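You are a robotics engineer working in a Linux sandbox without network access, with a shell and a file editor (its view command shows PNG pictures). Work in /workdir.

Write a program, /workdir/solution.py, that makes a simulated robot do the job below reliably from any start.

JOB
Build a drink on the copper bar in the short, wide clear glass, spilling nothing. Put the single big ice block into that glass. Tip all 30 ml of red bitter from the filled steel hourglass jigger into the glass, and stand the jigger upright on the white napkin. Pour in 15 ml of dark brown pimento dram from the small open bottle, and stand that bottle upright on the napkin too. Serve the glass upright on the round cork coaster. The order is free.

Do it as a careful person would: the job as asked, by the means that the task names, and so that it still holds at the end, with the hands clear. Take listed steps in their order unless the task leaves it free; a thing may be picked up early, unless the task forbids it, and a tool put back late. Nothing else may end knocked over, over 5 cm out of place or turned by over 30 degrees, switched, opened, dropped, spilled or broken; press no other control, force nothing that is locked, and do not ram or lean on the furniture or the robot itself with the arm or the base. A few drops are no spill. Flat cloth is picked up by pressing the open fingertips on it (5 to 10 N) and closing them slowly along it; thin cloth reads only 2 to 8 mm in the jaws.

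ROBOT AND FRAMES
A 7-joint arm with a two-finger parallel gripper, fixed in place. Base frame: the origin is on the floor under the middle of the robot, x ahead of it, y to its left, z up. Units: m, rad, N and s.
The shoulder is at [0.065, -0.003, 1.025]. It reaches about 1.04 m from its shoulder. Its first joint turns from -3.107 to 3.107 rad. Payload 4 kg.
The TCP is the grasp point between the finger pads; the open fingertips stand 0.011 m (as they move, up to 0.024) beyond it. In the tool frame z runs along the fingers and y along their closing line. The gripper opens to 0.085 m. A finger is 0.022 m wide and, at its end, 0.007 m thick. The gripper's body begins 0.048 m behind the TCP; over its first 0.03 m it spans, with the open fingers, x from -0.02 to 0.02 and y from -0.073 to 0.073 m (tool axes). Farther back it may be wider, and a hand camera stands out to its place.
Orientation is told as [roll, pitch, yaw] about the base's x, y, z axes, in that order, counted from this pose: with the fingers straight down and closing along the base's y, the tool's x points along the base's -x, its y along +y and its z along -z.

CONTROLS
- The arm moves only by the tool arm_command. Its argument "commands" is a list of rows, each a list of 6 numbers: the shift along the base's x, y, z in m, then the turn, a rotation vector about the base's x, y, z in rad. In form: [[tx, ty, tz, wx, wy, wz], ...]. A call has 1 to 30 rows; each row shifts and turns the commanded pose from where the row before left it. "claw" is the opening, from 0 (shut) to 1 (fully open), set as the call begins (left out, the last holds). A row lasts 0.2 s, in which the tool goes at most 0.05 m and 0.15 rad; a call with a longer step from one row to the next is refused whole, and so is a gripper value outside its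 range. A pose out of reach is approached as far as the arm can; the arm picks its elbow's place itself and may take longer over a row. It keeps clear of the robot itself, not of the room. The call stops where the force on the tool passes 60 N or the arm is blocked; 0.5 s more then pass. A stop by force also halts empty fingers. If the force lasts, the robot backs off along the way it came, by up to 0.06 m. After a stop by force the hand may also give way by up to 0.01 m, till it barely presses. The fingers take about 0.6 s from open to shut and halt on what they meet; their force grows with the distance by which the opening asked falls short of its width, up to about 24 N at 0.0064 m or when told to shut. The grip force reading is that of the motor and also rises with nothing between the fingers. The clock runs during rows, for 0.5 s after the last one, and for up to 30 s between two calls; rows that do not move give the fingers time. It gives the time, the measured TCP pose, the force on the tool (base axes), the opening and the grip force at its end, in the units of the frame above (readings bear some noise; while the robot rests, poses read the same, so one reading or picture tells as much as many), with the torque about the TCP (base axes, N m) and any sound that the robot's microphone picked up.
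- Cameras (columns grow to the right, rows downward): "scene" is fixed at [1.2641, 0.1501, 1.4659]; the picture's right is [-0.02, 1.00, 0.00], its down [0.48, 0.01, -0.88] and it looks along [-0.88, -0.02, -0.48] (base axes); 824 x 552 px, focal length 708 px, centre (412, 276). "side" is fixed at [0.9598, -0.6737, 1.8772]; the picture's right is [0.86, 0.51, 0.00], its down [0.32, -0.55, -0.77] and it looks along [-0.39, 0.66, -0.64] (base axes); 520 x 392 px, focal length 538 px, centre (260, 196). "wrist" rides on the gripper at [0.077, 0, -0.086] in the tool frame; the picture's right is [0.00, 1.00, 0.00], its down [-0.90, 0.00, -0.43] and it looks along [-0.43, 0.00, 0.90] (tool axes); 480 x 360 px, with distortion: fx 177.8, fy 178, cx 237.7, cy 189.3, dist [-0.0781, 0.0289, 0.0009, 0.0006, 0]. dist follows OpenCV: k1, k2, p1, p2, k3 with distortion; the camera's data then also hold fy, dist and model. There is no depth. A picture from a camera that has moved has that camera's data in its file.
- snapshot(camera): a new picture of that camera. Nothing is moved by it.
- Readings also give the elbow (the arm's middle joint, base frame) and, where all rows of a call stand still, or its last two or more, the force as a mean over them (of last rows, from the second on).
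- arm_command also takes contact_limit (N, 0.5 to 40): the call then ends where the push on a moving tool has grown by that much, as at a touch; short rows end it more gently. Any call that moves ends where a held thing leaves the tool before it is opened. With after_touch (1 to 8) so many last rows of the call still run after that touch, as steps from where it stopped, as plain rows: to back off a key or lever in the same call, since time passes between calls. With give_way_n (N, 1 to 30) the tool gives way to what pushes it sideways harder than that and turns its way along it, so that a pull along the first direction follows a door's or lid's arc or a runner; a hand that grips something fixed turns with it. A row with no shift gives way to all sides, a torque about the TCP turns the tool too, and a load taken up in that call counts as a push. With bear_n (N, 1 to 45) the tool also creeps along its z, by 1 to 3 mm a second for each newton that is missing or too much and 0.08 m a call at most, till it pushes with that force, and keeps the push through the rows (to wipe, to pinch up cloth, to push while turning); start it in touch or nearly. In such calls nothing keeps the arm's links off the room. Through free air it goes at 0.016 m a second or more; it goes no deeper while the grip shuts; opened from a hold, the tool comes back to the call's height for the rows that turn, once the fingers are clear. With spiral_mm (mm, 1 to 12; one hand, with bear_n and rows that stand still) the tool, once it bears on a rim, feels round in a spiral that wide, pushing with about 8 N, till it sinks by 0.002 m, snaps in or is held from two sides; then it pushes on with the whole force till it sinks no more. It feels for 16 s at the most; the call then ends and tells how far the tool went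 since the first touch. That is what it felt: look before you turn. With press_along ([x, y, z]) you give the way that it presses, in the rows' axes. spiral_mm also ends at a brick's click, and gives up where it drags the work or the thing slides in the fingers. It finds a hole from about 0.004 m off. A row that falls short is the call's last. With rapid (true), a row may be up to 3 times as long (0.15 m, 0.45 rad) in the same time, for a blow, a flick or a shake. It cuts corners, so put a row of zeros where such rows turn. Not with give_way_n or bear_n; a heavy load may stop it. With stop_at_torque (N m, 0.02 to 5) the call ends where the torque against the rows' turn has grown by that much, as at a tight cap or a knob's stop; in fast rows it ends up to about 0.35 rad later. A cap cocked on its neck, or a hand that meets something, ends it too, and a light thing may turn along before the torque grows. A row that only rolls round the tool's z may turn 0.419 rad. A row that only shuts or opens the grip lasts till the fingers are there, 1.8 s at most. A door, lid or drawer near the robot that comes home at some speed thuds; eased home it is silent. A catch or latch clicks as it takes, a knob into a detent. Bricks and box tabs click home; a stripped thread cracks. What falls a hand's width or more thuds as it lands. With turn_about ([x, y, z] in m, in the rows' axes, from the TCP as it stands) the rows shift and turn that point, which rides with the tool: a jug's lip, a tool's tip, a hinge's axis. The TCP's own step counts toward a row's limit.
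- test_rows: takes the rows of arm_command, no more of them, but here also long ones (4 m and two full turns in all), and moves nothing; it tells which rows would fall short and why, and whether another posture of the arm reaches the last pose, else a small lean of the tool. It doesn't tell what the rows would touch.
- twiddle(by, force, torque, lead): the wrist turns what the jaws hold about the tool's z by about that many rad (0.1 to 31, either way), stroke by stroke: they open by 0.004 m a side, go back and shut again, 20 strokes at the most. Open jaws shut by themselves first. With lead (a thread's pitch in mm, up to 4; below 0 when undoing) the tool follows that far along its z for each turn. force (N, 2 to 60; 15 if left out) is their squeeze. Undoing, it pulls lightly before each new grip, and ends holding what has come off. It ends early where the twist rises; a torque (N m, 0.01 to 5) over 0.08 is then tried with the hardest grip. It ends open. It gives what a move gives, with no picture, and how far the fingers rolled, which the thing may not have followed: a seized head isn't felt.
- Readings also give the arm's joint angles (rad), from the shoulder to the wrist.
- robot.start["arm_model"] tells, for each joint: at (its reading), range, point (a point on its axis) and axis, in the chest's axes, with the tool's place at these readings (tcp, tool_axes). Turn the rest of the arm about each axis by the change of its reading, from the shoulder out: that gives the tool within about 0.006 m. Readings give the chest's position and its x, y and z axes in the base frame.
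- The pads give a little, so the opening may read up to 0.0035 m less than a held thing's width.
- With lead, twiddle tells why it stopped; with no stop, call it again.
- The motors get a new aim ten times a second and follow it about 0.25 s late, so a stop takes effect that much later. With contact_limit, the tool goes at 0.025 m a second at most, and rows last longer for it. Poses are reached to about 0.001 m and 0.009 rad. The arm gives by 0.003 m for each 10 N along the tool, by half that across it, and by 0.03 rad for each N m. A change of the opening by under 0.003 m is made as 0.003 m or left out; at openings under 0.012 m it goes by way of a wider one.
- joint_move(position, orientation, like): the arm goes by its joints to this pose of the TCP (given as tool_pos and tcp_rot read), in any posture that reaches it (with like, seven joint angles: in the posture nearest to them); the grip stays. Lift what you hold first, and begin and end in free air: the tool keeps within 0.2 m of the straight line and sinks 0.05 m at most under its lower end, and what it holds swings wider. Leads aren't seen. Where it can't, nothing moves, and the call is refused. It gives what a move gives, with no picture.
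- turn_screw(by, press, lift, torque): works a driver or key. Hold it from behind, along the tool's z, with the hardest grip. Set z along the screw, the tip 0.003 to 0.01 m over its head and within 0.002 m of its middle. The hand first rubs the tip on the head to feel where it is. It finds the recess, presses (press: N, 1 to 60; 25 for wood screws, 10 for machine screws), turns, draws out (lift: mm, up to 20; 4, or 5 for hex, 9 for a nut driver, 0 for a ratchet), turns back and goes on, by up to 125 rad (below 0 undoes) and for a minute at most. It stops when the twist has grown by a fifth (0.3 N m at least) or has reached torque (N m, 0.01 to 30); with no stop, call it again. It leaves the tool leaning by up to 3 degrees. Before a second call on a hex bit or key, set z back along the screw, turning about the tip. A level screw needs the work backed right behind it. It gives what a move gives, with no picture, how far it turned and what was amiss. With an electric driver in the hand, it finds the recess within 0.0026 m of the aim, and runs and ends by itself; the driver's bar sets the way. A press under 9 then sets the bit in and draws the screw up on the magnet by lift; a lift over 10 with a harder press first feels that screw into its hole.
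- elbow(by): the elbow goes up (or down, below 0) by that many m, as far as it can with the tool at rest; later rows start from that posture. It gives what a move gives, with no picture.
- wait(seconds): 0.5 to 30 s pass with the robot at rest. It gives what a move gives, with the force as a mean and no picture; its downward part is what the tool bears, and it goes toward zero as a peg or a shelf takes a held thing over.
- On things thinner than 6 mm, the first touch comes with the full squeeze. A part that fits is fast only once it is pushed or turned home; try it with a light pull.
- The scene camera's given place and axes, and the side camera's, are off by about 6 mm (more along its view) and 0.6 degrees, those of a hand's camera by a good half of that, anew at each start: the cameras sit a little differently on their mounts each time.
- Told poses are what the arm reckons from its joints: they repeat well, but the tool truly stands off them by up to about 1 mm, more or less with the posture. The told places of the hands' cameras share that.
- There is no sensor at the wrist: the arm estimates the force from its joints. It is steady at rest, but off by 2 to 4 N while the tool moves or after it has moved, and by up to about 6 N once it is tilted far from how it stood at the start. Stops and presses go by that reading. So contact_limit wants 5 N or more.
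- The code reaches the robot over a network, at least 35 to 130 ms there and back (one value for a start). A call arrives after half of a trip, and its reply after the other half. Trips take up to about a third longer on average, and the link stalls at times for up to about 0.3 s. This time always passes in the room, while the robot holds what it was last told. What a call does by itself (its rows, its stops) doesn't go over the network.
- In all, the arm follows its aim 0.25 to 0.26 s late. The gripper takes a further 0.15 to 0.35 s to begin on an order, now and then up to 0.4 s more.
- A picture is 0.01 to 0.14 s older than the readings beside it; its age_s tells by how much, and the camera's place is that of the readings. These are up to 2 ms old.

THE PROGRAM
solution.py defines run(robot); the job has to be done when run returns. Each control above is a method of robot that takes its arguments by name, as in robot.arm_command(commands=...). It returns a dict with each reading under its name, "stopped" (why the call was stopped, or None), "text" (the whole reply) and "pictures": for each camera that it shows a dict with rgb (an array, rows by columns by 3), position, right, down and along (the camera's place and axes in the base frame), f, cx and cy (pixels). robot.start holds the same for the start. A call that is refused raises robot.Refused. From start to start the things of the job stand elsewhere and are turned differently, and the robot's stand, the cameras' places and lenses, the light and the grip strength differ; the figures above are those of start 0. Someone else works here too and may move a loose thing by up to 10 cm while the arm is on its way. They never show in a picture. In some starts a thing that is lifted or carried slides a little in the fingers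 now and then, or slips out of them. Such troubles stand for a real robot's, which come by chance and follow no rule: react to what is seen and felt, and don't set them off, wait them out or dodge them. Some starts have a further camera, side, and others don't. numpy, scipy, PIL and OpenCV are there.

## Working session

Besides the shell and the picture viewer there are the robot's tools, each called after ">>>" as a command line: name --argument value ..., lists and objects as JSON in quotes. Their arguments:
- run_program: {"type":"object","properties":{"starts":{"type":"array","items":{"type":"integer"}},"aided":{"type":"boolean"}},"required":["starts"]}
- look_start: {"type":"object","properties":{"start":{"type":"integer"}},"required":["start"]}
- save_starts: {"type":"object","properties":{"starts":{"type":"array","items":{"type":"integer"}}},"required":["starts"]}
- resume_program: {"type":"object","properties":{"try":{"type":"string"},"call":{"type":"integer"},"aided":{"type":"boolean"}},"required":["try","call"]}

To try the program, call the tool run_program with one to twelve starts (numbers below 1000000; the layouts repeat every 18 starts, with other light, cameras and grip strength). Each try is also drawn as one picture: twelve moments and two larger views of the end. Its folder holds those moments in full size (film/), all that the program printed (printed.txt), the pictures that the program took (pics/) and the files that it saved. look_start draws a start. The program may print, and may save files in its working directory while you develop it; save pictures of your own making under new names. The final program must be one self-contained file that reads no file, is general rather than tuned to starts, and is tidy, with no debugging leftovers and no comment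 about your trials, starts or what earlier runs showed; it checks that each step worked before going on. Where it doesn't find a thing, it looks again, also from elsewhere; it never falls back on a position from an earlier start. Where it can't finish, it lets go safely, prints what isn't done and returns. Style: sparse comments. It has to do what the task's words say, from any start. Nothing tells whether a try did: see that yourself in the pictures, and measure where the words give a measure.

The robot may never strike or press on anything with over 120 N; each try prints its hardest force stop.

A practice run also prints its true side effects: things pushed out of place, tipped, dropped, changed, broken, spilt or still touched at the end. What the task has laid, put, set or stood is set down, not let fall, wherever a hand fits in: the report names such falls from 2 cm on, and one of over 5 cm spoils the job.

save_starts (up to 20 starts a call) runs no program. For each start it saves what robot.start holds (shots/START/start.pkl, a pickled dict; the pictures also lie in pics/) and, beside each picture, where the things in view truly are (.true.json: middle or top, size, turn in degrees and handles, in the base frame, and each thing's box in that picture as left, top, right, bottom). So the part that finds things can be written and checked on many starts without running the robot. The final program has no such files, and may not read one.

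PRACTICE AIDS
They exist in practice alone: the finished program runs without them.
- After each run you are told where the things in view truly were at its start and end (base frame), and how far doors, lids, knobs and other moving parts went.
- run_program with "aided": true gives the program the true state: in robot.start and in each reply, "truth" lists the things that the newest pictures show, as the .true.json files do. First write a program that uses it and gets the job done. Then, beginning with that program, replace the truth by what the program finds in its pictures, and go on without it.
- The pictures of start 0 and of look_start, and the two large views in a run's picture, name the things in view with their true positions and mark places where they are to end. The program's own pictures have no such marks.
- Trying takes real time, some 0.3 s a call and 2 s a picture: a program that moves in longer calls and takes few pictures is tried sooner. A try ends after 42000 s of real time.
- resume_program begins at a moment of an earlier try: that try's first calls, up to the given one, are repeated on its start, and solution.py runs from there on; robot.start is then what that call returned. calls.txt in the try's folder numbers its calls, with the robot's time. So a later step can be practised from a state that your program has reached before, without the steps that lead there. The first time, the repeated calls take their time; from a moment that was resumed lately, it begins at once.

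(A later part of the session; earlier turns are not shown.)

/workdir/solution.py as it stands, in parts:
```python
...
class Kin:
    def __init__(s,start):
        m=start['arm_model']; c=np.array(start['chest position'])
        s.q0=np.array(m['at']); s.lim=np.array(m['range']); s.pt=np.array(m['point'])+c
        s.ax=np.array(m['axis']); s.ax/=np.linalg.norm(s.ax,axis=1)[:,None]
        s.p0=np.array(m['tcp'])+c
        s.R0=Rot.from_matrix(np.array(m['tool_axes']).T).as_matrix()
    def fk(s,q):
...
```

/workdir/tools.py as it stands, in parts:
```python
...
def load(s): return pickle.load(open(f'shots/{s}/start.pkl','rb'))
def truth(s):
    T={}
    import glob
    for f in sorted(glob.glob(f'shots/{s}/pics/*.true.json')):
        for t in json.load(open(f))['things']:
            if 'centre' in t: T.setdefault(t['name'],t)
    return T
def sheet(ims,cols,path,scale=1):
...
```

View /workdir/v/a.png

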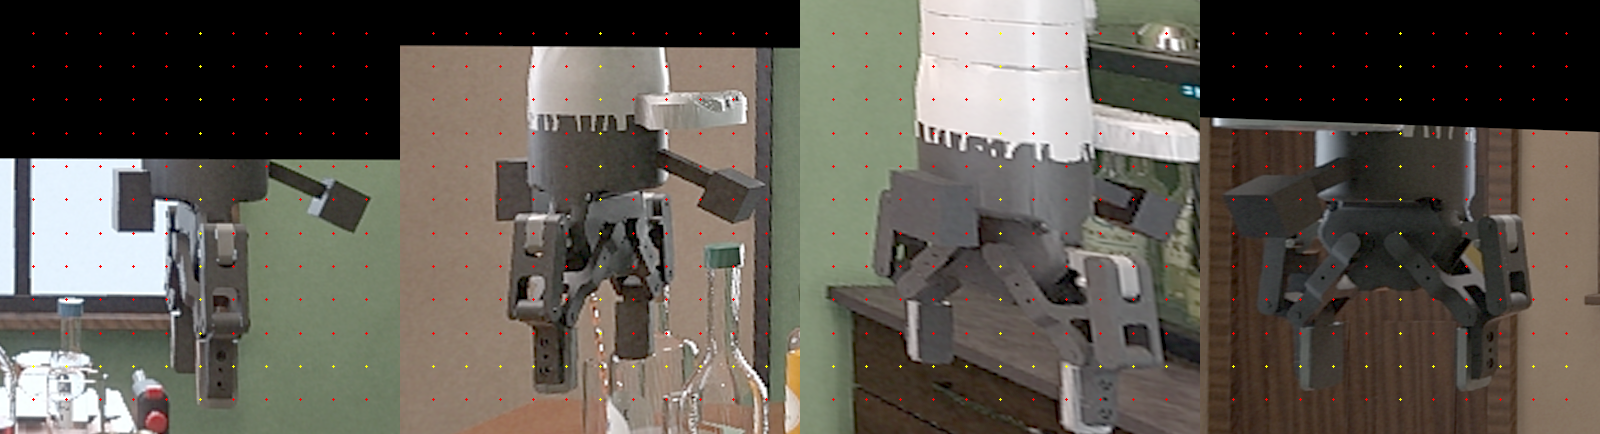

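```bash
mkdir -p /workdir/src; cd /workdir; cat > src/a_head.py <<'E'
"""Builds the drink: glass onto the coaster, red bitter, pimento dram, ice."""
import itertools

import cv2
import numpy as np
from scipy import ndimage, optimize
from scipy.spatial.transform import Rotation

rad = np.radians
norm = np.linalg.norm
UP = np.array([0.0, 0.0, 1.0])


E
cat > src/b_kin.py <<'E'
# ---------------------------------------------------------------- poses and kinematics

def turn(vector):
    return Rotation.from_rotvec(vector).as_matrix()


def pose(position, axes=np.eye(3)):
    T = np.eye(4)
    T[:3, :3], T[:3, 3] = axes, position
    return T


def heading(az):
    return np.array([np.cos(az), np.sin(az), 0.0])


def aim(az, pitch):
    """Tool axes with the fingers pitched up from straight down towards az, the camera on top."""
    return turn(az * UP) @ turn([0, -pitch, 0]) @ np.diag([1.0, -1.0, -1.0])


def shifted(T, shift):
    return pose(T[:3, 3] + shift, T[:3, :3])


def place(T, points):
    return points @ np.swapaxes(T[..., :3, :3], -1, -2) + T[..., None, :3, 3]


def difference(A, B):
    """Shift and rotation vector that lead from poses A to poses B."""
    R = B[..., :3, :3] @ np.swapaxes(A[..., :3, :3], -1, -2)
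    spin = Rotation.from_matrix(R.reshape(-1, 3, 3)).as_rotvec().reshape(R.shape[:-1])
    return np.concatenate([B[..., :3, 3] - A[..., :3, 3], spin], -1)


def resample(keys, step, swing, ease=0):
    """Poses along the polyline of key poses, at most step and swing apart, eased in and out."""
    keys = np.asarray(keys)
    d = difference(keys[:-1], keys[1:])
    cost = np.maximum(np.maximum(norm(d[:, :3], axis=1) / step, norm(d[:, 3:], axis=1) / swing), 1e-6)
    marks = np.r_[0, np.cumsum(cost)]
    n = int(marks[-1] + ease) + 1
    k = np.arange(n) + 0.5
    speed = np.minimum(1, np.minimum(k, n - k) / max(ease, 1e-6))
    at = np.cumsum(speed) / speed.sum() * marks[-1]
    i = np.clip(np.searchsorted(marks, at) - 1, 0, len(d) - 1)
    part = d[i] * ((at - marks[i]) / cost[i])[:, None]
    out = keys[i].copy()
    out[:, :3, 3] += part[:, :3]
    out[:, :3, :3] = turn(part[:, 3:]) @ out[:, :3, :3]
    return out


class Chain:
    """The arm's kinematics, for many postures at once."""

    def __init__(self, start):
        model, chest = start["arm_model"], np.array(start["chest position"])
        self.zero, self.limits = np.array(model["at"]), np.array(model["range"])
        self.points = np.array(model["point"]) + chest
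        self.axes = np.array(model["axis"]) / norm(model["axis"], axis=1)[:, None]
        self.tool = pose(model["tcp"] + chest, Rotation.from_matrix(np.array(model["tool_axes"]).T).as_matrix())
        self.skew = np.cross(np.eye(3), self.axes[:, None, :])

    def forward(self, q):
        """Tool poses, and a point and the axis of each joint."""
        n = len(q)
        R, t = np.broadcast_to(np.eye(3), (n, 3, 3)), np.zeros((n, 3))
        points, axes = np.empty((n, 7, 3)), np.empty((n, 7, 3))
        for i, K in enumerate(self.skew):
            points[:, i], axes[:, i] = R @ self.points[i] + t, R @ self.axes[i]
            a = (q[:, i] - self.zero[i])[:, None, None]
            R = R @ (np.eye(3) + np.sin(a) * K + (1 - np.cos(a)) * (K @ K))
            t = points[:, i] - R @ self.points[i]
        T = np.zeros((n, 4, 4))
        T[:, :3, :3], T[:, :3, 3], T[:, 3, 3] = R, t, 1
        return T @ self.tool, points, axes

    def approach(self, q, goals, steps):
        """Least joint motion towards the goals, as the arm itself chooses it; also what is left over."""
        for _ in range(steps):
            T, points, axes = self.forward(q)
            miss = difference(T, goals)
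            J = np.concatenate([np.cross(axes, T[:, None, :3, 3] - points), axes], -1)
            dq = (J @ np.linalg.solve(np.swapaxes(J, 1, 2) @ J + 1e-5 * np.eye(6), miss[..., None]))[..., 0]
            q = q + dq / np.maximum(1, np.abs(dq).max(1, keepdims=True) / 0.5)
        return q, np.abs(miss).max(1)

    def slack(self, q):
        return np.minimum(q - self.limits[:, 0], self.limits[:, 1] - q).min(-1)

    def follow(self, q, paths):
        """Joint paths along tool paths, and how well each keeps off limits and singularities (rad)."""
        n = max(len(p) for p in paths)
        goals = np.array([np.concatenate([p, np.repeat(p[-1:], n - len(p), 0)]) for p in paths])
        Q, good = [], np.full(len(q), np.inf)
        for k in range(n):
            new, miss = self.approach(q, goals[:, k], 3)
            jump = np.abs(new - q).max(1)
            good = np.minimum(good, np.where(miss < 2e-3, np.minimum(self.slack(new), 0.55 - jump), -1))
            q = new
            Q.append(q)
        return np.stack(Q, 1), good

    def postures(self, goals):
        """Elbow-up postures for each goal pose, as (index of the goal, joint angles)."""
        seeds = np.array([[j1, 0.3, j3, 1.6, 0, j6, 0] for j6 in (1.0, -1.0)
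                          for j1, j3 in ((0, 0), (0.5, 0.6), (-0.5, -0.6), (0.8, 0), (-0.8, 0))])
        index = np.repeat(np.arange(len(goals)), len(seeds))
        goals = np.asarray(goals)[index]
        q = np.tile(seeds, (len(index) // len(seeds), 1))
        wrist = goals[:, :3, 3] - 0.3 * goals[:, :3, 2]
        q[:, 0] += np.arctan2(wrist[:, 1], np.maximum(wrist[:, 0] - self.points[0, 0], 0.1))
        q, miss = self.approach(q, goals, 25)
        q = (q + np.pi) % (2 * np.pi) - np.pi
        ok = (miss < 1e-3) & (self.slack(q) > 0.04) & (self.forward(q)[1][:, 3, 2] > self.points[1, 2] + 0.2)
        return index[ok], q[ok]


E
cat > exp/base2.py <<'E'
import pickle, builtins
np.set_printoptions(precision=4,suppress=True,linewidth=200)
_log=open('log.txt','w')
def print(*a): builtins.print(*a,file=_log,flush=True)
Z=0.945
JIG=np.array([[0,.019],[.048,.0105],[.123,.0205]]); BOT=np.array([[0,.041],[.097,.041],[.11,.038],[.12,.033],[.13,.026],[.14,.019],[.15,.014],[.156,.013],[.19,.013]])
def pour_pose(prof,zg,al,az,t,g,back,rim,gap=0.008,floor=0.03):
    u=heading(az); H,rl=prof[-1]
    z=np.linspace(0,H,60); r=np.interp(z,*prof.T)
    x=(z-H)*np.sin(t)+(r-rl)*np.cos(t)-back; h=(z-H)*np.cos(t)-(r-rl)*np.sin(t)
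    lift=max(rim+gap-h[x>-0.038-gap].min(),Z+floor-h.min())
    lip=np.r_[g[:2],lift]-u*back
    ax=u*np.sin(t)+UP*np.cos(t); l=u*np.cos(t)-UP*np.sin(t)
    return pose(lip-ax*(H-zg)-l*rl,aim(az,al-t))
class Arm:
    def __init__(s,robot):
        s.robot=robot; s.r=robot.start; s.out=[]; s.truth={}
        s.kin=Chain(s.r if 'arm_model' in s.r else START)
        s.note(s.r); s.cmd=s.pose(); s.verbose=True
    def note(s,r):
        for t in r.get('truth') or []:
            if 'centre' in t: s.truth[t['name']]=t
    def T(s,n): return np.array(s.truth[n]['centre'])
    def pose(s): return pose(s.r['tool_pos'],Rotation.from_euler('xyz',s.r['tcp_rot']).as_matrix()@np.diag([-1.,1,-1]))
    def q(s): return np.array(s.r['joint angles'])
    def show(s,tag=''):
        r=s.r
        print(tag,'t',r['t'],np.round(s.pose()[:3,3],3),'err',np.round(difference(s.cmd,s.pose())*1e3,1),'F',r.get('mean force',r['force']),'w',r['width'],r['gripper_force'],'q',np.round(r['joint angles'],2),[l for l in r['text'].split('\n') if not l.startswith(('t:','tool_pos','tcp_rot','force','mean force','wrist_t','width','gripper_f','joint','elbow','chest'))])
    def rows(s,poses,still=0,**k):
        P=np.array([s.cmd]+list(poses)); rows=(difference(P[:-1],P[1:]).tolist() if len(P)>1 else [])+[[0.]*6]*still
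        for i in range(0,len(rows),30):
            s.r=s.robot.arm_command(commands=rows[i:i+30],**k); s.note(s.r)
            if s.r['stopped']: break
        s.cmd=P[-1]
        if s.verbose: s.show()
        if s.r['stopped'] or np.abs(difference(s.cmd,s.pose())).max()>0.02: s.cmd=s.pose()
    def go(s,*keys,v=0.03,w=0.1,still=0,**k): s.rows(resample([s.cmd,*keys],v,w,2),still,**k)
    def by(s,d,**k): s.go(shifted(s.cmd,np.array(d)),**k)
    def jm(s,T,like=None):
        if like is None:
            i,q=s.kin.postures([T]); like=q[np.argmin(np.abs(q-s.q()).max(1)-np.minimum(s.kin.slack(q),0.3)*3)]
        print('like',np.round(like,2))
        s.r=s.robot.joint_move(position=T[:3,3].tolist(),orientation=Rotation.from_matrix(T[:3,:3]@np.diag([-1.,1,-1])).as_euler('xyz').tolist(),like=like.tolist()); s.note(s.r); s.cmd=T; s.show('jm')
    def plan(s,keys):
        i,q=s.kin.postures([keys[0]]); p=resample(keys,0.03,0.12); Q,good=s.kin.follow(q,[p]*len(q)); print('good',np.round(good,2)); return q[np.argmax(np.minimum(good,0.2)-0.02*np.abs(q-s.q()).max(1))]
    def grip(s,c,n=5): s.rows([],n,claw=c)
    def snap(s,cam='wrist',tag=''):
        r=s.robot.snapshot(camera=cam); s.note(r); p=dict(r['pictures'][cam]); p.update(tag=tag,cam=cam,read={k:v for k,v in s.r.items() if k not in('pictures','truth','text')},truth=dict(s.truth)); s.out.append(p); return p
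    def save(s): pickle.dump(s.out,open('out.pkl','wb'))
E
python3 -c "
from tools import *
d=load(0); print('START=',{k:d[k] for k in ('arm_model','chest position')})" >> exp/base2.py
cat > mk.sh <<'E'
#!/bin/bash
cat src/a_head.py src/b_kin.py exp/base2.py exp/$1.py > solution.py
E
cat > exp/e4.py <<'E'
def run(robot):
    a=Arm(robot)
    g=a.T('rocks glass'); c=a.T('coaster'); j=a.T('jigger'); n=a.T('folded napkin'); b=a.T('pimento dram bottle')
    R=aim(rad(135),0)
    a.jm(pose([g[0],g[1],1.16],R)); a.go(pose([g[0],g[1],1.005],R),still=2); a.grip(0)
    a.by([0,0,0.025]); a.go(pose([c[0],c[1]+0.05,1.03],R),pose([c[0],c[1],1.03],R),v=0.015)
    a.by([0,0,-0.03],v=0.004,contact_limit=6); a.grip(1); a.by([0,0,0.18]); a.snap('scene','empty')
    g=a.T('rocks glass'); print(a.truth['rocks glass'])
    R=aim(rad(-15),rad(55)); zg=0.05; G=pose(np.r_[j[:2],Z+zg],R); pre=shifted(G,-R[:,2]*0.05+[0,0,0.04]); top=shifted(G,[0,0,0.17])
    az=rad(-60)
    P=lambda t:pour_pose(JIG,zg,rad(55),az,rad(t),g,0.012,Z+0.089)
    over=pose(np.r_[P(20)[:2,3],Z+0.2],aim(az,rad(55)))
    N=pose(np.r_[n[:2]+[0.02,-0.05],Z+0.006+zg],aim(rad(30),rad(55)))
    q=a.plan([top,pre,G,top,over]+[P(t) for t in (20,40,60,80,98,80,60,40,20)]+[over,shifted(N,[0,0,.12]),N])
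    a.jm(top,q); a.go(pre); a.go(G,v=0.015,still=2); a.grip(0); a.snap()
    a.go(top,over,P(20),v=0.02,w=0.06)
    a.rows([P(t) for t in np.arange(22,41,2)]); a.snap('scene');a.snap()
    for t0 in (40,50,60,70,80,88):
        a.go(*[P(t) for t in np.arange(t0+1,t0+11,1)],w=0.0175); a.snap('scene',t0+10);a.snap('wrist',t0+10)
    a.rows([],10); a.snap('scene');a.snap()
    a.go(*[P(t) for t in np.arange(96,19,-4)],over,shifted(N,[0,0,.12]),shifted(N,[0,0,.012]))
    a.by([0,0,-0.02],v=0.004,contact_limit=5); a.grip(1)
    a.by(-a.cmd[:3,2]*0.06+[0,0,0.03]); a.by([0,0,0.12]); a.snap('scene'); print(a.truth['jigger'])
    a.jm(pose(np.r_[g[:2],Z]+[0,0.08,0.2],aim(rad(-90),rad(65))))
    a.by([0,0,-0.14],still=2); a.snap('wrist','level'); a.by([0,0,0.14])
    a.save()
E
./mk.sh e4
```

```text
(no output)
```

>>> run_program --starts '[0]' --aided true

```text
start 0: the program ran to its end; ended at 98 s after 50 calls; force stops 0; side effects: none; picture: runs/008_start0/film.png
truly, at the start (base frame, m): ice block middle [0.704, 0.167, 0.976], turned -93.0 degrees; rocks glass top [0.421, 0.162, 0.957], turned 90.0 degrees; jigger middle [0.375, 0.298, 1.006], turned 153.0 degrees; rocks glass middle [0.421, 0.162, 0.986], turned 90.0 degrees; folded napkin middle [0.627, 0.427, 0.948], turned -83.0 degrees; pimento dram bottle middle [0.489, -0.184, 1.04], turned 33.0 degrees; coaster middle [0.52, 0.02, 0.948], turned 166.0 degrees; medium shaker tin middle [0.325, 0.457, 1.03], turned 90.0 degrees; shaker lid middle [0.434, 0.478, 1.082], turned 90.0 degrees; cobbler shaker middle [0.435, 0.478, 0.998], turned 90.0 degrees; cut mixing glass middle [0.325, 0.554, 1.013], turned 90.0 degrees; large shaker tin middle [0.404, 0.58, 1.034], turned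 90.0 degrees; salt tube cap middle [0.365, 0.646, 1.026], turned 90.0 degrees; dropper cap middle [0.415, 0.641, 1.005], turned 90.0 degrees; salt tube middle [0.365, 0.646, 0.989], turned 90.0 degrees; dropper cap middle [0.455, 0.644, 1.005], turned 110.0 degrees
truly, at the end (base frame, m): ice block middle [0.704, 0.167, 0.976], turned -93.0 degrees; rocks glass top [0.521, 0.02, 0.963], turned 90.0 degrees; jigger middle [0.643, 0.378, 1.013], turned -158.0 degrees; rocks glass middle [0.521, 0.02, 0.992], turned 90.0 degrees; folded napkin middle [0.627, 0.427, 0.948], turned -83.0 degrees; pimento dram bottle middle [0.489, -0.184, 1.04], turned 33.0 degrees; coaster middle [0.52, 0.02, 0.948], turned 166.0 degrees; mixing tin middle [0.378, 0.046, 1.009], turned 90.0 degrees; cocktail strainer middle [0.68, 0.029, 0.952], turned 102.0 degrees; ice cube middle [0.65, -0.163, 0.962], turned 87.0 degrees; ice cube middle [0.609, -0.186, 0.962], turned 158.0 degrees; ice cube middle [0.691, -0.186, 0.962], turned 28.0 degrees; ice tub middle [0.65, -0.21, 0.976], turned 90.0 degrees; ice cube middle [0.65, -0.21, 0.962], turned 89.0 degrees; ice tongs middle [0.84, 0.246, 0.957], turned 90.0 degrees; ice cube middle [0.609, -0.233, 0.962], turned -153.0 degrees
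```

```bash
cd /workdir; R=$(ls -d runs/* | tail -1); cut -c1-230 $R/log.txt; tail -3 $R/calls.txt
```

```text
like [ 0.65  0.2   0.3   1.28 -0.06  1.68  2.  ]
jm t 1.9 [0.421 0.162 1.16 ] err [-0.2 -0.4 -0.4  1.4 -1.4  0.4] F [-0.1, 1.4, 1.4] w 0.0852 0.3 q [ 0.58  0.19  0.22  1.28 -0.04  1.67  1.98] []
 t 4.5 [0.421 0.162 1.005] err [ 0.   0.1 -0.2 -1.4 -1.4  1.4] F [2.35, 0.17, 0.9] w 0.0852 0.0 q [ 0.61  0.25  0.24  1.71 -0.06  1.19  2.  ] []
 t 6.5 [0.421 0.162 1.005] err [ 0.1  0.   0.1 -1.4 -1.4  1.4] F [1.89, 0.23, 0.59] w 0.0752 23.6 q [ 0.61  0.25  0.24  1.71 -0.06  1.19  2.  ] []
 t 7.7 [0.421 0.162 1.03 ] err [-0.1 -0.1  0.3 -1.4 -1.4  1.4] F [1.2, 1.1, -3.1] w 0.0752 23.7 q [ 0.61  0.23  0.24  1.66 -0.05  1.27  2.  ] []
 t 11.3 [0.52 0.02 1.03] err [-0.2  0.  -0.2 -1.4 -1.4  1.4] F [-0.1, 0.3, -2.6] w 0.0752 23.7 q [ 0.26  0.38  0.33  1.45 -0.12  1.33  2.43] []
 t 13.5 [0.52  0.02  1.011] err [ 0.  -0.2 11.4 -1.4 -1.4  1.4] F [-1.0, 1.1, -1.2] w 0.0752 23.6 q [ 0.26  0.39  0.32  1.49 -0.12  1.28  2.43] ["stopped in row 8: the force on the tool changed by as much as was asked; the command
 t 15.5 [0.52  0.02  1.011] err [0. 0. 0. 0. 0. 0.] F [-1.06, 0.94, 0.13] w 0.0848 0.0 q [ 0.26  0.39  0.32  1.49 -0.12  1.28  2.43] []
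 t 17.7 [0.52  0.02  1.192] err [-0.1 -0.3  0.2  0.  -2.8  2. ] F [0.1, 0.6, -1.2] w 0.0848 0.1 q [ 0.2   0.38  0.3   0.92 -0.11  1.85  2.4 ] []
{'name': 'rocks glass', 'centre': [0.521, 0.02, 0.993], 'size': [0.077, 0.075, 0.083], 'yaw': 90.0, 'tilt': 0, 'foot_top_z': [0.951, 1.034]}
good [ 0.17  0.07  0.23  0.12  0.24 -0.72 -0.85 -1.   -0.83 -1.  ]
like [ 1.16  0.18 -0.26  1.71  1.    1.49 -1.89]
jm t 31.0 [0.375 0.298 1.164] err [ 0.3  0.  -0.5  1.1 -2.4  2.7] F [2.8, 0.5, -0.1] w 0.0848 0.0 q [ 1.17  0.18 -0.25  1.71  1.    1.48 -1.9 ] []
 t 32.8 [0.335 0.309 1.063] err [-0.4  0.2 -0.8  0.3 -3.3  2.8] F [1.9, -0.3, 1.9] w 0.0848 0.1 q [ 1.26  0.31 -0.29  1.91  1.03  1.42 -2.25] []
 t 35.4 [0.375 0.298 0.995] err [-0.2  0.1  0.1  1.7 -2.6  3.5] F [0.78, 1.79, 3.15] w 0.0848 0.1 q [ 1.2   0.42 -0.23  2.02  1.15  1.25 -2.4 ] []
 t 38.0 [0.375 0.298 0.996] err [-0.2  0.1  0.5  0.3 -3.3  3.8] F [1.15, 1.47, 3.66] w 0.0232 24.1 q [ 1.2   0.42 -0.23  2.02  1.15  1.25 -2.4 ] []
 t 44.6 [0.493 0.07  1.044] err [-0.3  1.6  0.4 -2.7 -1.6  1.6] F [0.7, 1.7, 1.7] w 0.0232 23.6 q [ 0.6   0.3   0.03  1.7   0.64  1.25 -1.86] []
 t 47.2 [0.484 0.085 1.03 ] err [ 0.   0.5  0.8  3.5 -2.4  0.6] F [1.2, 0.4, 0.5] w 0.0232 24.3 q [ 0.38  0.28  0.    1.62  0.27  1.22 -1.52] []
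 t 50.5 [0.48  0.091 1.033] err [-0.7  1.   0.5  1.   2.9  1.4] F [-0.3, 2.0, -1.4] w 0.0232 24.0 q [ 0.26  0.29 -0.01  1.56  0.09  1.27 -1.34] []
 t 53.6 [0.478 0.094 1.037] err [-0.3  0.5  0.4  0.   3.5  0.9] F [1.1, -0.5, -1.0] w 0.0232 23.9 q [ 0.15  0.32 -0.02  1.5  -0.08  1.35 -1.19] []
 t 56.9 [0.477 0.097 1.044] err [ 0.   0.9  0.1  1.9  1.1 -0.4] F [1.1, -0.5, -1.5] w 0.0232 24.2 q [ 0.04  0.37 -0.02  1.44 -0.23  1.45 -1.07] []
 t 60.0 [0.478 0.096 1.051] err [0.3 0.4 0.5 2.3 3.4 0.5] F [-0.1, 0.0, -2.0] w 0.0232 23.8 q [-0.06  0.44 -0.04  1.37 -0.35  1.57 -0.98] []
 t 63.2 [0.478 0.095 1.063] err [-0.2  1.4  0.3  3.6  2.1 -0.4] F [0.3, 0.5, -3.7] w 0.0232 23.3 q [-0.15  0.51 -0.05  1.3  -0.46  1.7  -0.92] []
 t 66.4 [0.48  0.091 1.073] err [-0.2  0.4  0.1  3.3  5.3 -0.7] F [1.8, 0.8, -1.8] w 0.0232 24.1 q [-0.22  0.58 -0.07  1.24 -0.55  1.8  -0.9 ] []
 t 69.2 [0.48  0.091 1.072] err [-0.2  0.5  0.   3.3  5.3 -0.7] F [1.83, 0.78, -1.69] w 0.0232 23.6 q [-0.22  0.58 -0.07  1.24 -0.55  1.8  -0.9 ] []
 t 78.6 [0.648 0.378 1.013] err [ 0.5  1.   0.1 -0.5  5.4 -0.7] F [1.2, 0.2, 0.5] w 0.0228 24.3 q [ 0.85  0.52  0.36  1.76  0.93 -0.13 -1.08] []
 t 80.6 [0.647 0.378 1.004] err [ 0.1  1.2 10.9  0.   5.7 -0.9] F [2.4, 0.4, 2.2] w 0.0228 24.1 q [ 0.88  0.54  0.42  1.78  0.88 -0.16 -1.05] ["stopped in row 7: the force on the tool changed by as much as was asked; the commanded
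 t 83.2 [0.647 0.378 1.004] err [-0.1  0.  -0.1 -1.  -0.6 -1.6] F [2.57, 0.49, 1.59] w 0.0852 0.1 q [ 0.88  0.54  0.42  1.78  0.88 -0.16 -1.05] []
 t 85.0 [0.604 0.354 1.069] err [-0.4 -0.1  0.5 -1.  -0.6 -1.6] F [1.5, 0.0, -0.5] w 0.0852 0.1 q [ 0.66  0.33  0.07  1.83  0.97  0.05 -1.03] []
 t 86.8 [0.606 0.353 1.189] err [ 0.9 -0.3  0.1 -1.   1.7 -0. ] F [1.9, 0.4, -1.6] w 0.0852 0.1 q [ 0.18  0.26 -0.56  1.56  0.56  0.46 -0.52] []
{'name': 'jigger', 'centre': [0.643, 0.378, 1.013], 'size': [0.041, 0.04, 0.123], 'yaw': -158.0, 'tilt': 0, 'foot_top_z': [0.951, 1.074]}
like [ 1.01  0.83  0.77  1.01  0.54  1.87 -1.82]
jm t 93.4 [0.52  0.1   1.145] err [-0.6  0.4  0.3 -1.5  1.3  2.5] F [1.8, 0.8, 1.6] w 0.0852 0.1 q [ 1.01  0.82  0.77  1.01  0.54  1.87 -1.82] []
 t 95.8 [0.521 0.1   1.005] err [ 0.1 -0.1  0.  -1.5  1.3  2.5] F [0.5, 0.99, 3.02] w 0.0852 0.1 q [ 1.03  0.96  0.72  1.23  0.43  1.64 -2.05] []
 t 97.9 [0.521 0.1   1.145] err [-0.2  0.3  0.4  0.5  1.3  2.5] F [1.3, 0.3, 1.2] w 0.0852 0.0 q [ 1.01  0.83  0.78  1.01  0.54  1.87 -1.81] []
48 95.8 s arm_command
49 95.9 s snapshot
50 97.9 s arm_command
```

```bash
cd /workdir; python3 -c "
from tools import *
o=pickle.load(open('runs/008_start0/out.pkl','rb'))
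sc=[p for p in o if p['cam']=='scene']; wr=[p for p in o if p['cam']=='wrist']
print([p['tag'] for p in sc],[p['tag'] for p in wr])
sheet([cv2.resize(sc[i]['rgb'][190:390,250:420],None,fx=1.55,fy=1.55,interpolation=cv2.INTER_CUBIC) for i in (0,2,3,4,5,9)],6,'v/a.png')
sheet([wr[i]['rgb'] for i in (0,2,3,5,8,9)],3,'v/b.png',1.1)
"
```

```text
['empty', '', 50, 60, 70, 80, 90, 98, '', ''] ['', '', 50, 60, 70, 80, 90, 98, '', 'level']
```

View /workdir/v/a.png

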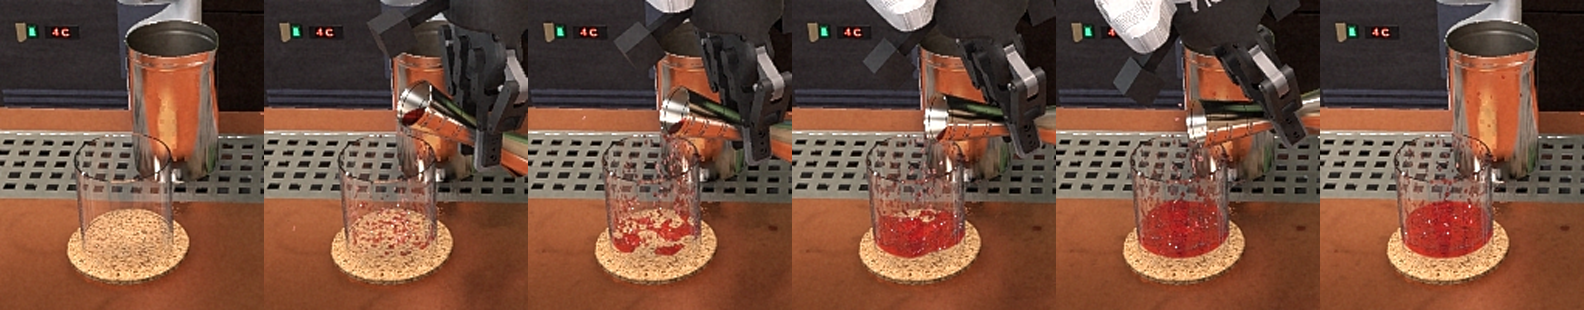

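View /workdir/v/b.png

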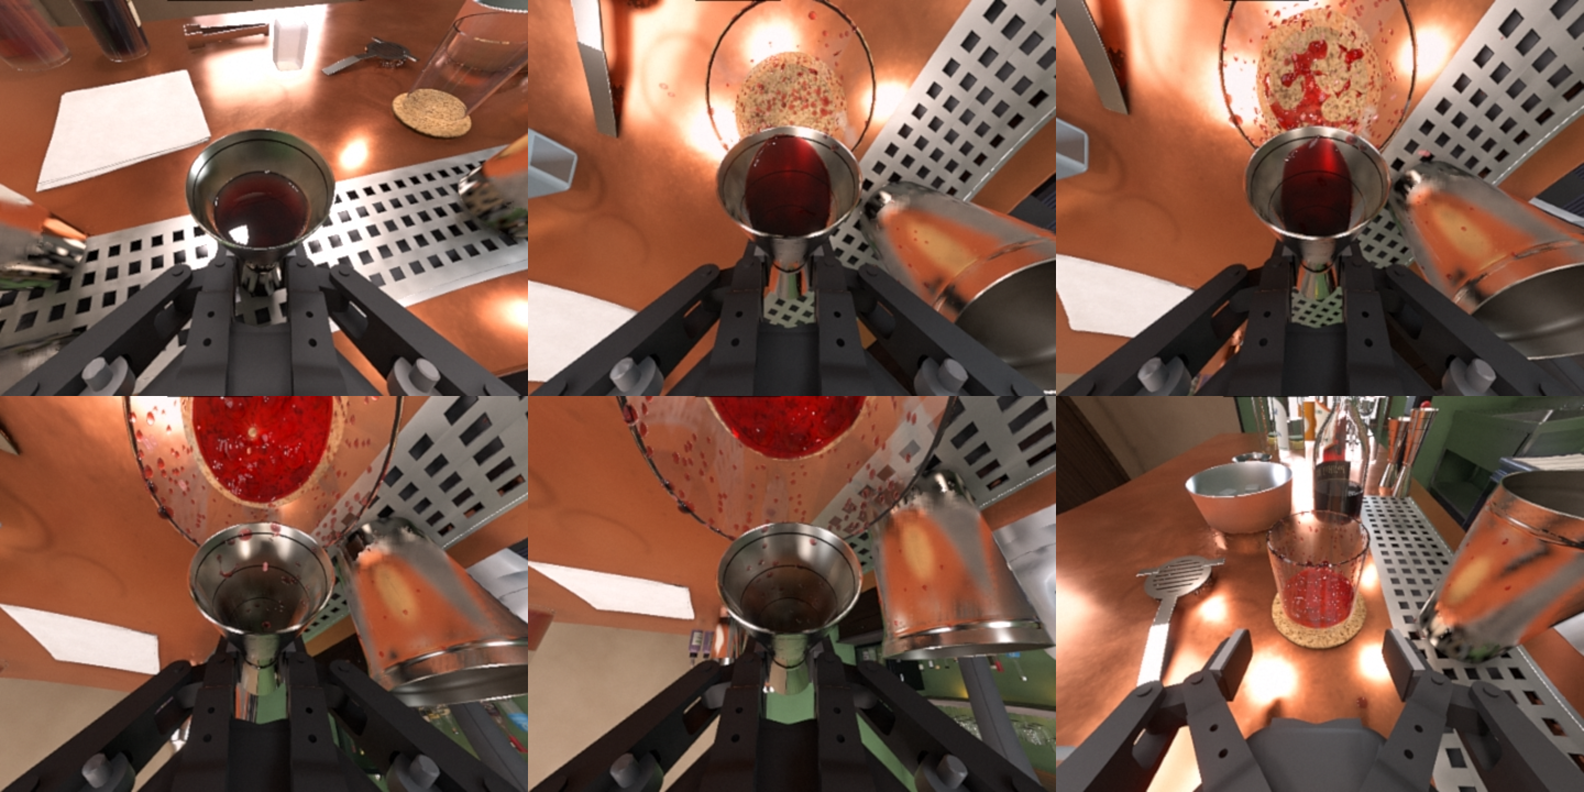

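```bash
cd /workdir; cat > exp/e5.py <<'E'
def run(robot):
    a=Arm(robot); print(list(robot.start))
    a.snap('scene'); 
    g=a.T('rocks glass'); b=a.T('pimento dram bottle')
    al=rad(70); R=aim(rad(-95),al); zg=0.082; G=pose(np.r_[b[:2],Z+zg]-heading(rad(-95))*0.002,R); pre=shifted(G,-R[:,2]*0.05); top=shifted(pre,[0,0,0.13])
    az=rad(-75)
    P=lambda t:pour_pose(BOT,zg,al,az,rad(t),g,0.008,Z+0.089,floor=0.02)
    up=shifted(G,[0,0,0.11])
    over=pose(np.r_[P(20)[:2,3],Z+zg+0.11],aim(az,al))
    q=a.plan([top,pre,G,up,over]+[P(t) for t in (20,40,60,80,90)])
    a.jm(top,q); a.go(pre,still=1); a.snap(); a.go(G,v=0.006,still=2); print(a.truth['pimento dram bottle']); a.snap(); a.grip(0); print(a.truth['pimento dram bottle'])
    a.go(up,v=0.02); a.snap(); print(a.truth['pimento dram bottle'])
    a.go(over,P(20),v=0.02,w=0.06)
    a.go(*[P(t) for t in np.arange(22,61,2)],w=0.04); a.snap('scene',60);a.snap('wrist',60); print(a.truth['pimento dram bottle'])
    a.go(*[P(t) for t in np.arange(61,71,1)],w=0.02); a.snap('scene',70);a.snap('wrist',70); print(a.truth['pimento dram bottle'])
    for t in np.arange(71,79,1):
        a.rows([P(t-0.5),P(t)],2); a.snap('scene',t);a.snap('wrist',t); print(t,a.truth['pimento dram bottle'])
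    a.save()
E
./mk.sh e5
```

```text
(no output)
```

>>> resume_program --try "runs/008_start0" --call 50 --aided true

```text
start 0: the program ran to its end; ended at 137 s after 41 calls; force stops 0; side effects: pimento tipped; coaster d1 was pushed out of place; pimento is still touched; picture: runs/009_start0/film.png
truly, at the start (base frame, m): ice block middle [0.704, 0.167, 0.976], turned -93.0 degrees; rocks glass top [0.421, 0.162, 0.957], turned 90.0 degrees; jigger middle [0.375, 0.298, 1.006], turned 153.0 degrees; rocks glass middle [0.421, 0.162, 0.986], turned 90.0 degrees; folded napkin middle [0.627, 0.427, 0.948], turned -83.0 degrees; pimento dram bottle middle [0.489, -0.184, 1.04], turned 33.0 degrees; coaster middle [0.52, 0.02, 0.948], turned 166.0 degrees; medium shaker tin middle [0.325, 0.457, 1.03], turned 90.0 degrees; shaker lid middle [0.434, 0.478, 1.082], turned 90.0 degrees; cobbler shaker middle [0.435, 0.478, 0.998], turned 90.0 degrees; cut mixing glass middle [0.325, 0.554, 1.013], turned 90.0 degrees; large shaker tin middle [0.404, 0.58, 1.034], turned 90.0 degrees; salt tube cap middle [0.365, 0.646, 1.026], turned 90.0 degrees; dropper cap middle [0.415, 0.641, 1.005], turned 90.0 degrees; salt tube middle [0.365, 0.646, 0.989], turned 90.0 degrees; dropper cap middle [0.455, 0.644, 1.005], turned 110.0 degrees
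truly, at the end (base frame, m): ice block middle [0.704, 0.167, 0.976], turned -93.0 degrees; rocks glass top [0.598, 0.146, 0.963], turned 35.0 degrees; jigger middle [0.643, 0.378, 1.013], turned -158.0 degrees; rocks glass middle [0.598, 0.146, 0.992], turned 35.0 degrees; folded napkin middle [0.627, 0.427, 0.948], turned -83.0 degrees; pimento dram bottle middle [0.473, 0.201, 1.027], turned 42.0 degrees; coaster middle [0.585, 0.151, 0.948], turned 106.0 degrees; mixing tin middle [0.378, 0.046, 1.009], turned 90.0 degrees; cocktail strainer middle [0.68, 0.029, 0.952], turned 102.0 degrees; ice cube middle [0.65, -0.163, 0.962], turned 87.0 degrees; shaker lid middle [0.434, 0.478, 1.082], turned 90.0 degrees; cobbler shaker middle [0.435, 0.478, 0.998], turned 90.0 degrees; ice cube middle [0.609, -0.186, 0.962], turned 158.0 degrees; medium shaker tin middle [0.325, 0.457, 1.03], turned 90.0 degrees; ice tongs middle [0.84, 0.246, 0.957], turned 90.0 degrees; ice cube middle [0.691, -0.186, 0.962], turned 28.0 degrees
```

```bash
cd /workdir; R=$(ls -d runs/* | tail -1); echo $R; cut -c1-200 $R/log.txt | sed "s/'name': 'pimento dram bottle', //; s/'size': [^]]*], //"; tail -3 $R/calls.txt
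```

```text
runs/009_start0
['stopped', 'text', 't', 'tool_pos', 'tcp_rot', 'force', 'wrist_torque', 'width', 'gripper_force', 'joint angles', 'elbow', "joints allow a turn about the tool's z of", 'chest position', 'chest axes',
good [ 0.31  0.45 -0.01  0.4   0.16 -0.33 -0.55 -0.04 -0.48 -0.13]
like [ 0.59  0.49  0.42  1.49  0.96  1.65 -2.  ]
jm t 98.8 [ 0.493 -0.136  1.174] err [-0.2 -0.4 -0.  -0.3  0.  -0.5] F [1.7, 0.9, 2.5] w 0.0852 0.0 q [ 0.6   0.49  0.43  1.49  0.95  1.64 -1.99] []
 t 100.9 [ 0.493 -0.136  1.045] err [-0.4 -0.4  0.7 11.3 -4.9 -1.2] F [0.6, 1.0, 5.6] w 0.0852 0.0 q [ 0.58  0.65  0.41  1.68  0.89  1.44 -2.27] []
 t 104.2 [ 0.489 -0.182  1.028] err [-0.4 -0.2  0.5 13.6 -2.2  3.3] F [-0.43, 1.62, 6.52] w 0.0852 0.0 q [ 0.51  0.66  0.44  1.76  0.95  1.31 -2.3 ] []
{'centre': [0.489, -0.184, 1.04], 'yaw': 33.0, 'tilt': 0, 'foot_top_z': [0.945, 1.135]}
 t 106.3 [ 0.488 -0.182  1.028] err [-0.7  0.   1.  10.8  0.8  0.8] F [-0.84, 1.14, 6.49] w 0.0796 23.8 q [ 0.52  0.66  0.44  1.76  0.95  1.32 -2.3 ] []
{'centre': [0.489, -0.184, 1.04], 'yaw': 33.0, 'tilt': 0, 'foot_top_z': [0.945, 1.135]}
 t 108.2 [ 0.489 -0.182  1.129] err [-0.3  0.4 -7.8 -0.2  0.7  1.6] F [1.8, 1.2, 2.3] w 0.0684 2.6 q [ 0.54  0.51  0.47  1.64  0.97  1.47 -2.08] ['stopped in row 7: the held thing left the tool; the c
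{'centre': [0.485, -0.187, 1.04], 'yaw': 36.0, 'tilt': 0, 'foot_top_z': [0.945, 1.135]}
 t 113.1 [0.506 0.076 1.132] err [-0.2  0.3  2.4  0.7 -3.8 -1. ] F [1.3, 2.2, 5.7] w 0.026 24.0 q [ 0.83  0.45  0.25  1.36  0.71  1.66 -1.95] []
 t 116.4 [0.518 0.074 1.104] err [  24.6  -50.4   62.2 -412.7 -138.8    4.5] F [1.3, -0.1, -1.1] w 0.0272 22.3 q [ 0.68  0.39  0.22  1.36  0.52  1.52 -1.84] ['stops so far: 1', 'stopped in row 14: the
{'centre': [0.512, 0.098, 1.043], 'yaw': 62.0, 'tilt': 4, 'foot_top_z': [0.943, 1.142]}
 t 124.4 [0.491 0.132 1.032] err [-0.9  1.9  0.9  1.  -3.9  6.4] F [-1.5, 0.4, 0.0] w 0.0276 11.9 q [ 0.38  0.35  0.12  1.47 -0.04  1.32 -1.56] ['stops so far: 1']
{'centre': [0.475, 0.204, 1.023], 'yaw': 40.0, 'tilt': 61, 'foot_top_z': [0.926, 1.12]}
 t 126.0 [0.49  0.133 1.033] err [-1.4  2.2  0.8  1.5  0.4  4.4] F [-0.62, 1.48, -1.39] w 0.0276 12.6 q [ 0.37  0.35  0.12  1.47 -0.06  1.32 -1.54] ['stops so far: 1']
71 {'centre': [0.474, 0.204, 1.023], 'yaw': 40.0, 'tilt': 61, 'foot_top_z': [0.926, 1.12]}
 t 127.6 [0.49  0.133 1.034] err [-1.   1.9  0.6  1.9 -6.7  3.2] F [-0.57, 2.2, -2.13] w 0.0276 12.1 q [ 0.36  0.35  0.12  1.47 -0.08  1.32 -1.53] ['stops so far: 1']
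72 {'centre': [0.473, 0.203, 1.024], 'yaw': 41.0, 'tilt': 61, 'foot_top_z': [0.926, 1.121]}
 t 129.2 [0.49  0.134 1.035] err [-0.9  2.4  0.5 -5.6 -3.6  3.3] F [-0.05, 1.22, -2.76] w 0.0276 12.0 q [ 0.35  0.35  0.12  1.47 -0.09  1.33 -1.52] ['stops so far: 1']
73 {'centre': [0.473, 0.203, 1.024], 'yaw': 42.0, 'tilt': 60, 'foot_top_z': [0.926, 1.122]}
 t 130.8 [0.49  0.134 1.036] err [ -1.1   2.1  -0.1 -10.2  -3.8   3.3] F [1.1, 0.84, -4.93] w 0.028 12.3 q [ 0.34  0.35  0.12  1.47 -0.1   1.33 -1.51] ['stops so far: 1']
74 {'centre': [0.472, 0.202, 1.024], 'yaw': 42.0, 'tilt': 60, 'foot_top_z': [0.926, 1.122]}
 t 132.4 [0.49  0.134 1.037] err [-0.7  1.8 -0.2  3.5 -6.3  4.8] F [0.74, 1.02, -5.13] w 0.028 13.1 q [ 0.32  0.35  0.11  1.47 -0.13  1.33 -1.48] ['stops so far: 1']
75 {'centre': [0.473, 0.201, 1.025], 'yaw': 43.0, 'tilt': 59, 'foot_top_z': [0.926, 1.123]}
 t 134.0 [0.49  0.134 1.038] err [-1.3  1.9 -0.4  4.  -6.1  5.7] F [-1.2, 0.94, -5.09] w 0.028 13.6 q [ 0.3   0.34  0.11  1.47 -0.15  1.34 -1.47] ['stops so far: 1']
76 {'centre': [0.472, 0.201, 1.025], 'yaw': 43.0, 'tilt': 59, 'foot_top_z': [0.926, 1.124]}
 t 135.6 [0.491 0.134 1.039] err [-0.2  2.3 -0.4  4.7  1.3  7.4] F [-1.96, 0.44, -7.53] w 0.028 14.4 q [ 0.29  0.35  0.11  1.46 -0.17  1.35 -1.45] ['stops so far: 1']
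77 {'centre': [0.473, 0.201, 1.026], 'yaw': 42.0, 'tilt': 59, 'foot_top_z': [0.928, 1.125]}
 t 137.2 [0.49  0.134 1.04 ] err [-0.7  1.7 -1.3  3.1 -2.2  7. ] F [0.22, 0.24, -6.78] w 0.028 14.5 q [ 0.28  0.35  0.11  1.46 -0.18  1.35 -1.44] ['stops so far: 1']
78 {'centre': [0.473, 0.201, 1.027], 'yaw': 42.0, 'tilt': 59, 'foot_top_z': [0.929, 1.126]}
89 137.2 s arm_command
90 137.3 s snapshot
91 137.4 s snapshot
```

```bash
cd /workdir; python3 -c "
from tools import *
o=pickle.load(open('runs/009_start0/out.pkl','rb'))
wr=[p for p in o if p['cam']=='wrist']
sheet([wr[i]['rgb'] for i in (0,1,2)],3,'v/b.png',1.1)
"; cat runs/009_start0/calls.txt | sed -n 50,64p; ls runs/009_start0/film
```

```text
50 96.6 s arm_command
51 96.7 s snapshot
52 98.8 s joint_move
53 100.9 s arm_command
54 101.0 s snapshot
55 104.2 s arm_command
56 104.3 s snapshot
57 106.3 s arm_command
58 108.2 s arm_command
59 108.3 s snapshot
60 113.1 s arm_command
61 116.4 s arm_command
62 116.5 s snapshot
63 116.6 s snapshot
64 123.2 s arm_command
00_0s.png
01_13s.png
02_45s.png
03_57s.png
04_76s.png
05_92s.png
06_113s.png
07_123s.png
08_128s.png
09_131s.png
10_136s.png
11_137s.png
```

View /workdir/v/b.png

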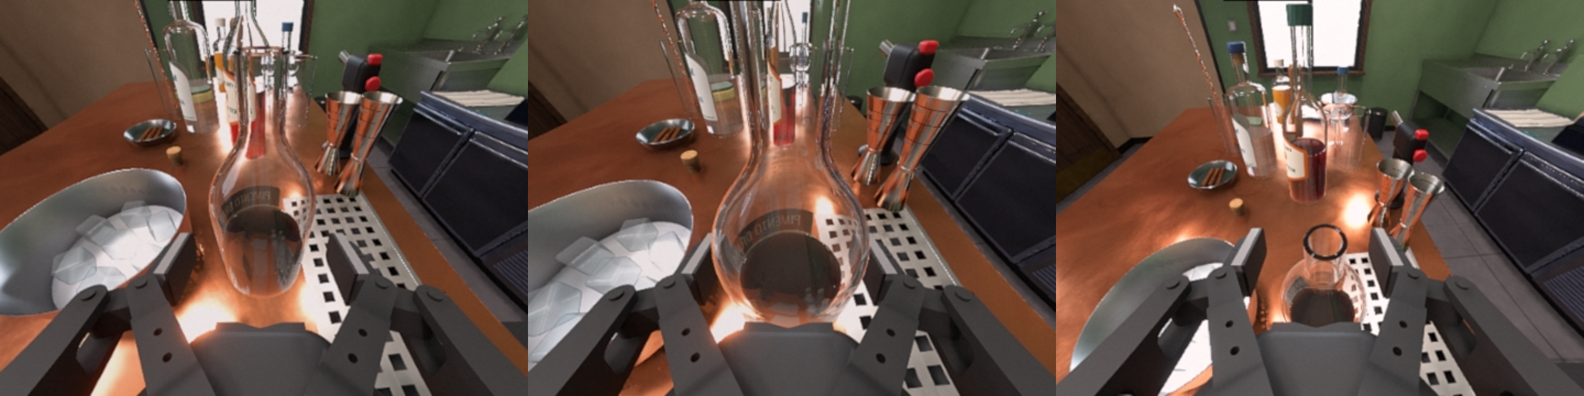

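```bash
cd /workdir; cat > exp/e6.py <<'E'
def run(robot):
    a=Arm(robot); a.verbose=False; a.snap()
    def rep(tag):
        t=a.truth['pimento dram bottle']; T=a.pose(); print(tag,a.r['t'],np.round(T[:3,:3].T@(a.T('pimento dram bottle')-T[:3,3])*1e3,1),t['foot_top_z'],t['tilt'],a.r['width'],a.r['gripper_force'],a.r.get('mean force',a.r['force']),a.r['stopped'])
    rep('grip')
    for k in range(11):
        a.by([0,0,0.01],still=2); rep(k)
        if a.r['stopped']: return
    for k in range(3):
        a.rows([],25); rep('hold')
    for k in range(2):
        a.by([0,0,-0.1]); rep('down'); a.by([0,0,0.1]); rep('up')
        if a.r['stopped']: return
E
./mk.sh e6
```

```text
(no output)
```

>>> resume_program --try "runs/009_start0" --call 57 --aided true

```text
start 0: the program ran to its end; ended at 148 s after 19 calls; force stops 0; side effects: pimento is still touched; picture: runs/010_start0/film.png
truly, at the start (base frame, m): ice block middle [0.704, 0.167, 0.976], turned -93.0 degrees; rocks glass top [0.421, 0.162, 0.957], turned 90.0 degrees; jigger middle [0.375, 0.298, 1.006], turned 153.0 degrees; rocks glass middle [0.421, 0.162, 0.986], turned 90.0 degrees; folded napkin middle [0.627, 0.427, 0.948], turned -83.0 degrees; pimento dram bottle middle [0.489, -0.184, 1.04], turned 33.0 degrees; coaster middle [0.52, 0.02, 0.948], turned 166.0 degrees; medium shaker tin middle [0.325, 0.457, 1.03], turned 90.0 degrees; shaker lid middle [0.434, 0.478, 1.082], turned 90.0 degrees; cobbler shaker middle [0.435, 0.478, 0.998], turned 90.0 degrees; cut mixing glass middle [0.325, 0.554, 1.013], turned 90.0 degrees; large shaker tin middle [0.404, 0.58, 1.034], turned 90.0 degrees; salt tube cap middle [0.365, 0.646, 1.026], turned 90.0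 degrees; dropper cap middle [0.415, 0.641, 1.005], turned 90.0 degrees; salt tube middle [0.365, 0.646, 0.989], turned 90.0 degrees; dropper cap middle [0.455, 0.644, 1.005], turned 110.0 degrees
truly, at the end (base frame, m): ice block middle [0.704, 0.167, 0.976], turned -93.0 degrees; rocks glass top [0.526, 0.033, 0.963], turned 90.0 degrees; jigger middle [0.643, 0.378, 1.013], turned -158.0 degrees; rocks glass middle [0.526, 0.033, 0.993], turned 90.0 degrees; folded napkin middle [0.627, 0.427, 0.948], turned -83.0 degrees; pimento dram bottle middle [0.49, -0.184, 1.149], turned 33.0 degrees; coaster middle [0.524, 0.029, 0.948], turned 166.0 degrees; ice cube middle [0.609, -0.186, 0.962], turned 158.0 degrees; ice cube middle [0.609, -0.233, 0.962], turned -153.0 degrees; tall jigger middle [0.342, -0.302, 1.013], turned 90.0 degrees; ice tub middle [0.65, -0.21, 0.976], turned 90.0 degrees; ice cube middle [0.65, -0.163, 0.962], turned 87.0 degrees; ice cube middle [0.65, -0.21, 0.962], turned 89.0 degrees; ice cube middle [0.65, -0.257, 0.962], turned -85.0 degrees; wide jigger middle [0.356, -0.36, 1.005], turned 90.0 degrees; ice cube middle [0.691, -0.186, 0.962], turned 28.0 degrees
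```

```bash
cd /workdir; R=$(ls -d runs/* | tail -1); echo $R; cut -c1-200 $R/log.txt
```

```text
runs/010_start0
grip 106.3 [12.1 -0.7 -2.6] [0.945, 1.135] 0 0.0796 23.6 [-0.84, 1.14, 6.49] None
0 108.0 [12.  -1.4 -2.7] [0.953, 1.145] 0 0.0796 23.7 [1.71, -0.05, -6.04] None
1 109.6 [12.1 -0.8 -2.6] [0.963, 1.155] 0 0.0796 24.1 [0.03, 1.0, -8.08] None
2 111.2 [12.6 -0.8 -1.9] [0.973, 1.164] 0 0.0796 23.4 [0.49, 1.42, -6.34] None
3 112.8 [12.4 -0.8 -2.7] [0.983, 1.174] 0 0.0796 24.0 [1.22, 1.28, -4.73] None
4 114.4 [12.3 -1.1 -2. ] [0.994, 1.185] 0 0.0796 23.8 [2.44, -0.6, -5.34] None
5 116.0 [12.  -1.  -1.9] [1.004, 1.195] 0 0.0796 23.7 [1.28, 0.33, -6.61] None
6 117.6 [12.4 -0.7 -2.7] [1.013, 1.205] 0 0.0796 23.8 [1.64, -0.06, -5.39] None
7 119.2 [12.1 -1.1 -2.5] [1.024, 1.215] 0 0.0796 24.3 [1.93, 1.41, -5.87] None
8 120.8 [12.5 -1.4 -2.3] [1.033, 1.225] 0 0.0796 23.4 [1.38, 1.16, -6.22] None
9 122.4 [12.3 -0.9 -2.1] [1.044, 1.235] 0 0.0796 24.3 [1.4, 0.14, -6.06] None
10 124.0 [12.2 -0.8 -2.8] [1.053, 1.245] 0 0.0796 24.1 [2.44, 0.02, -5.39] None
hold 129.6 [12.3 -0.8 -2.8] [1.053, 1.245] 0 0.0796 23.3 [2.45, 0.07, -5.44] None
hold 135.2 [12.3 -0.8 -2.8] [1.053, 1.245] 0 0.0796 23.7 [2.47, 0.06, -5.42] None
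hold 140.8 [12.3 -0.8 -2.8] [1.053, 1.245] 0 0.0796 24.0 [2.47, 0.04, -5.39] None
down 142.6 [12.1 -1.1 -3. ] [0.953, 1.145] 0 0.0796 24.0 [0.7, 0.3, -1.6] None
up 144.3 [12.2 -0.9 -2. ] [1.054, 1.245] 0 0.0796 24.2 [2.6, 1.2, -6.9] None
down 146.1 [12.1 -1.3 -2.4] [0.953, 1.145] 0 0.0796 23.9 [1.1, 0.6, -2.8] None
up 147.9 [12.2 -1.2 -2.1] [1.054, 1.245] 0 0.0796 23.6 [0.7, 0.1, -5.7] None
```

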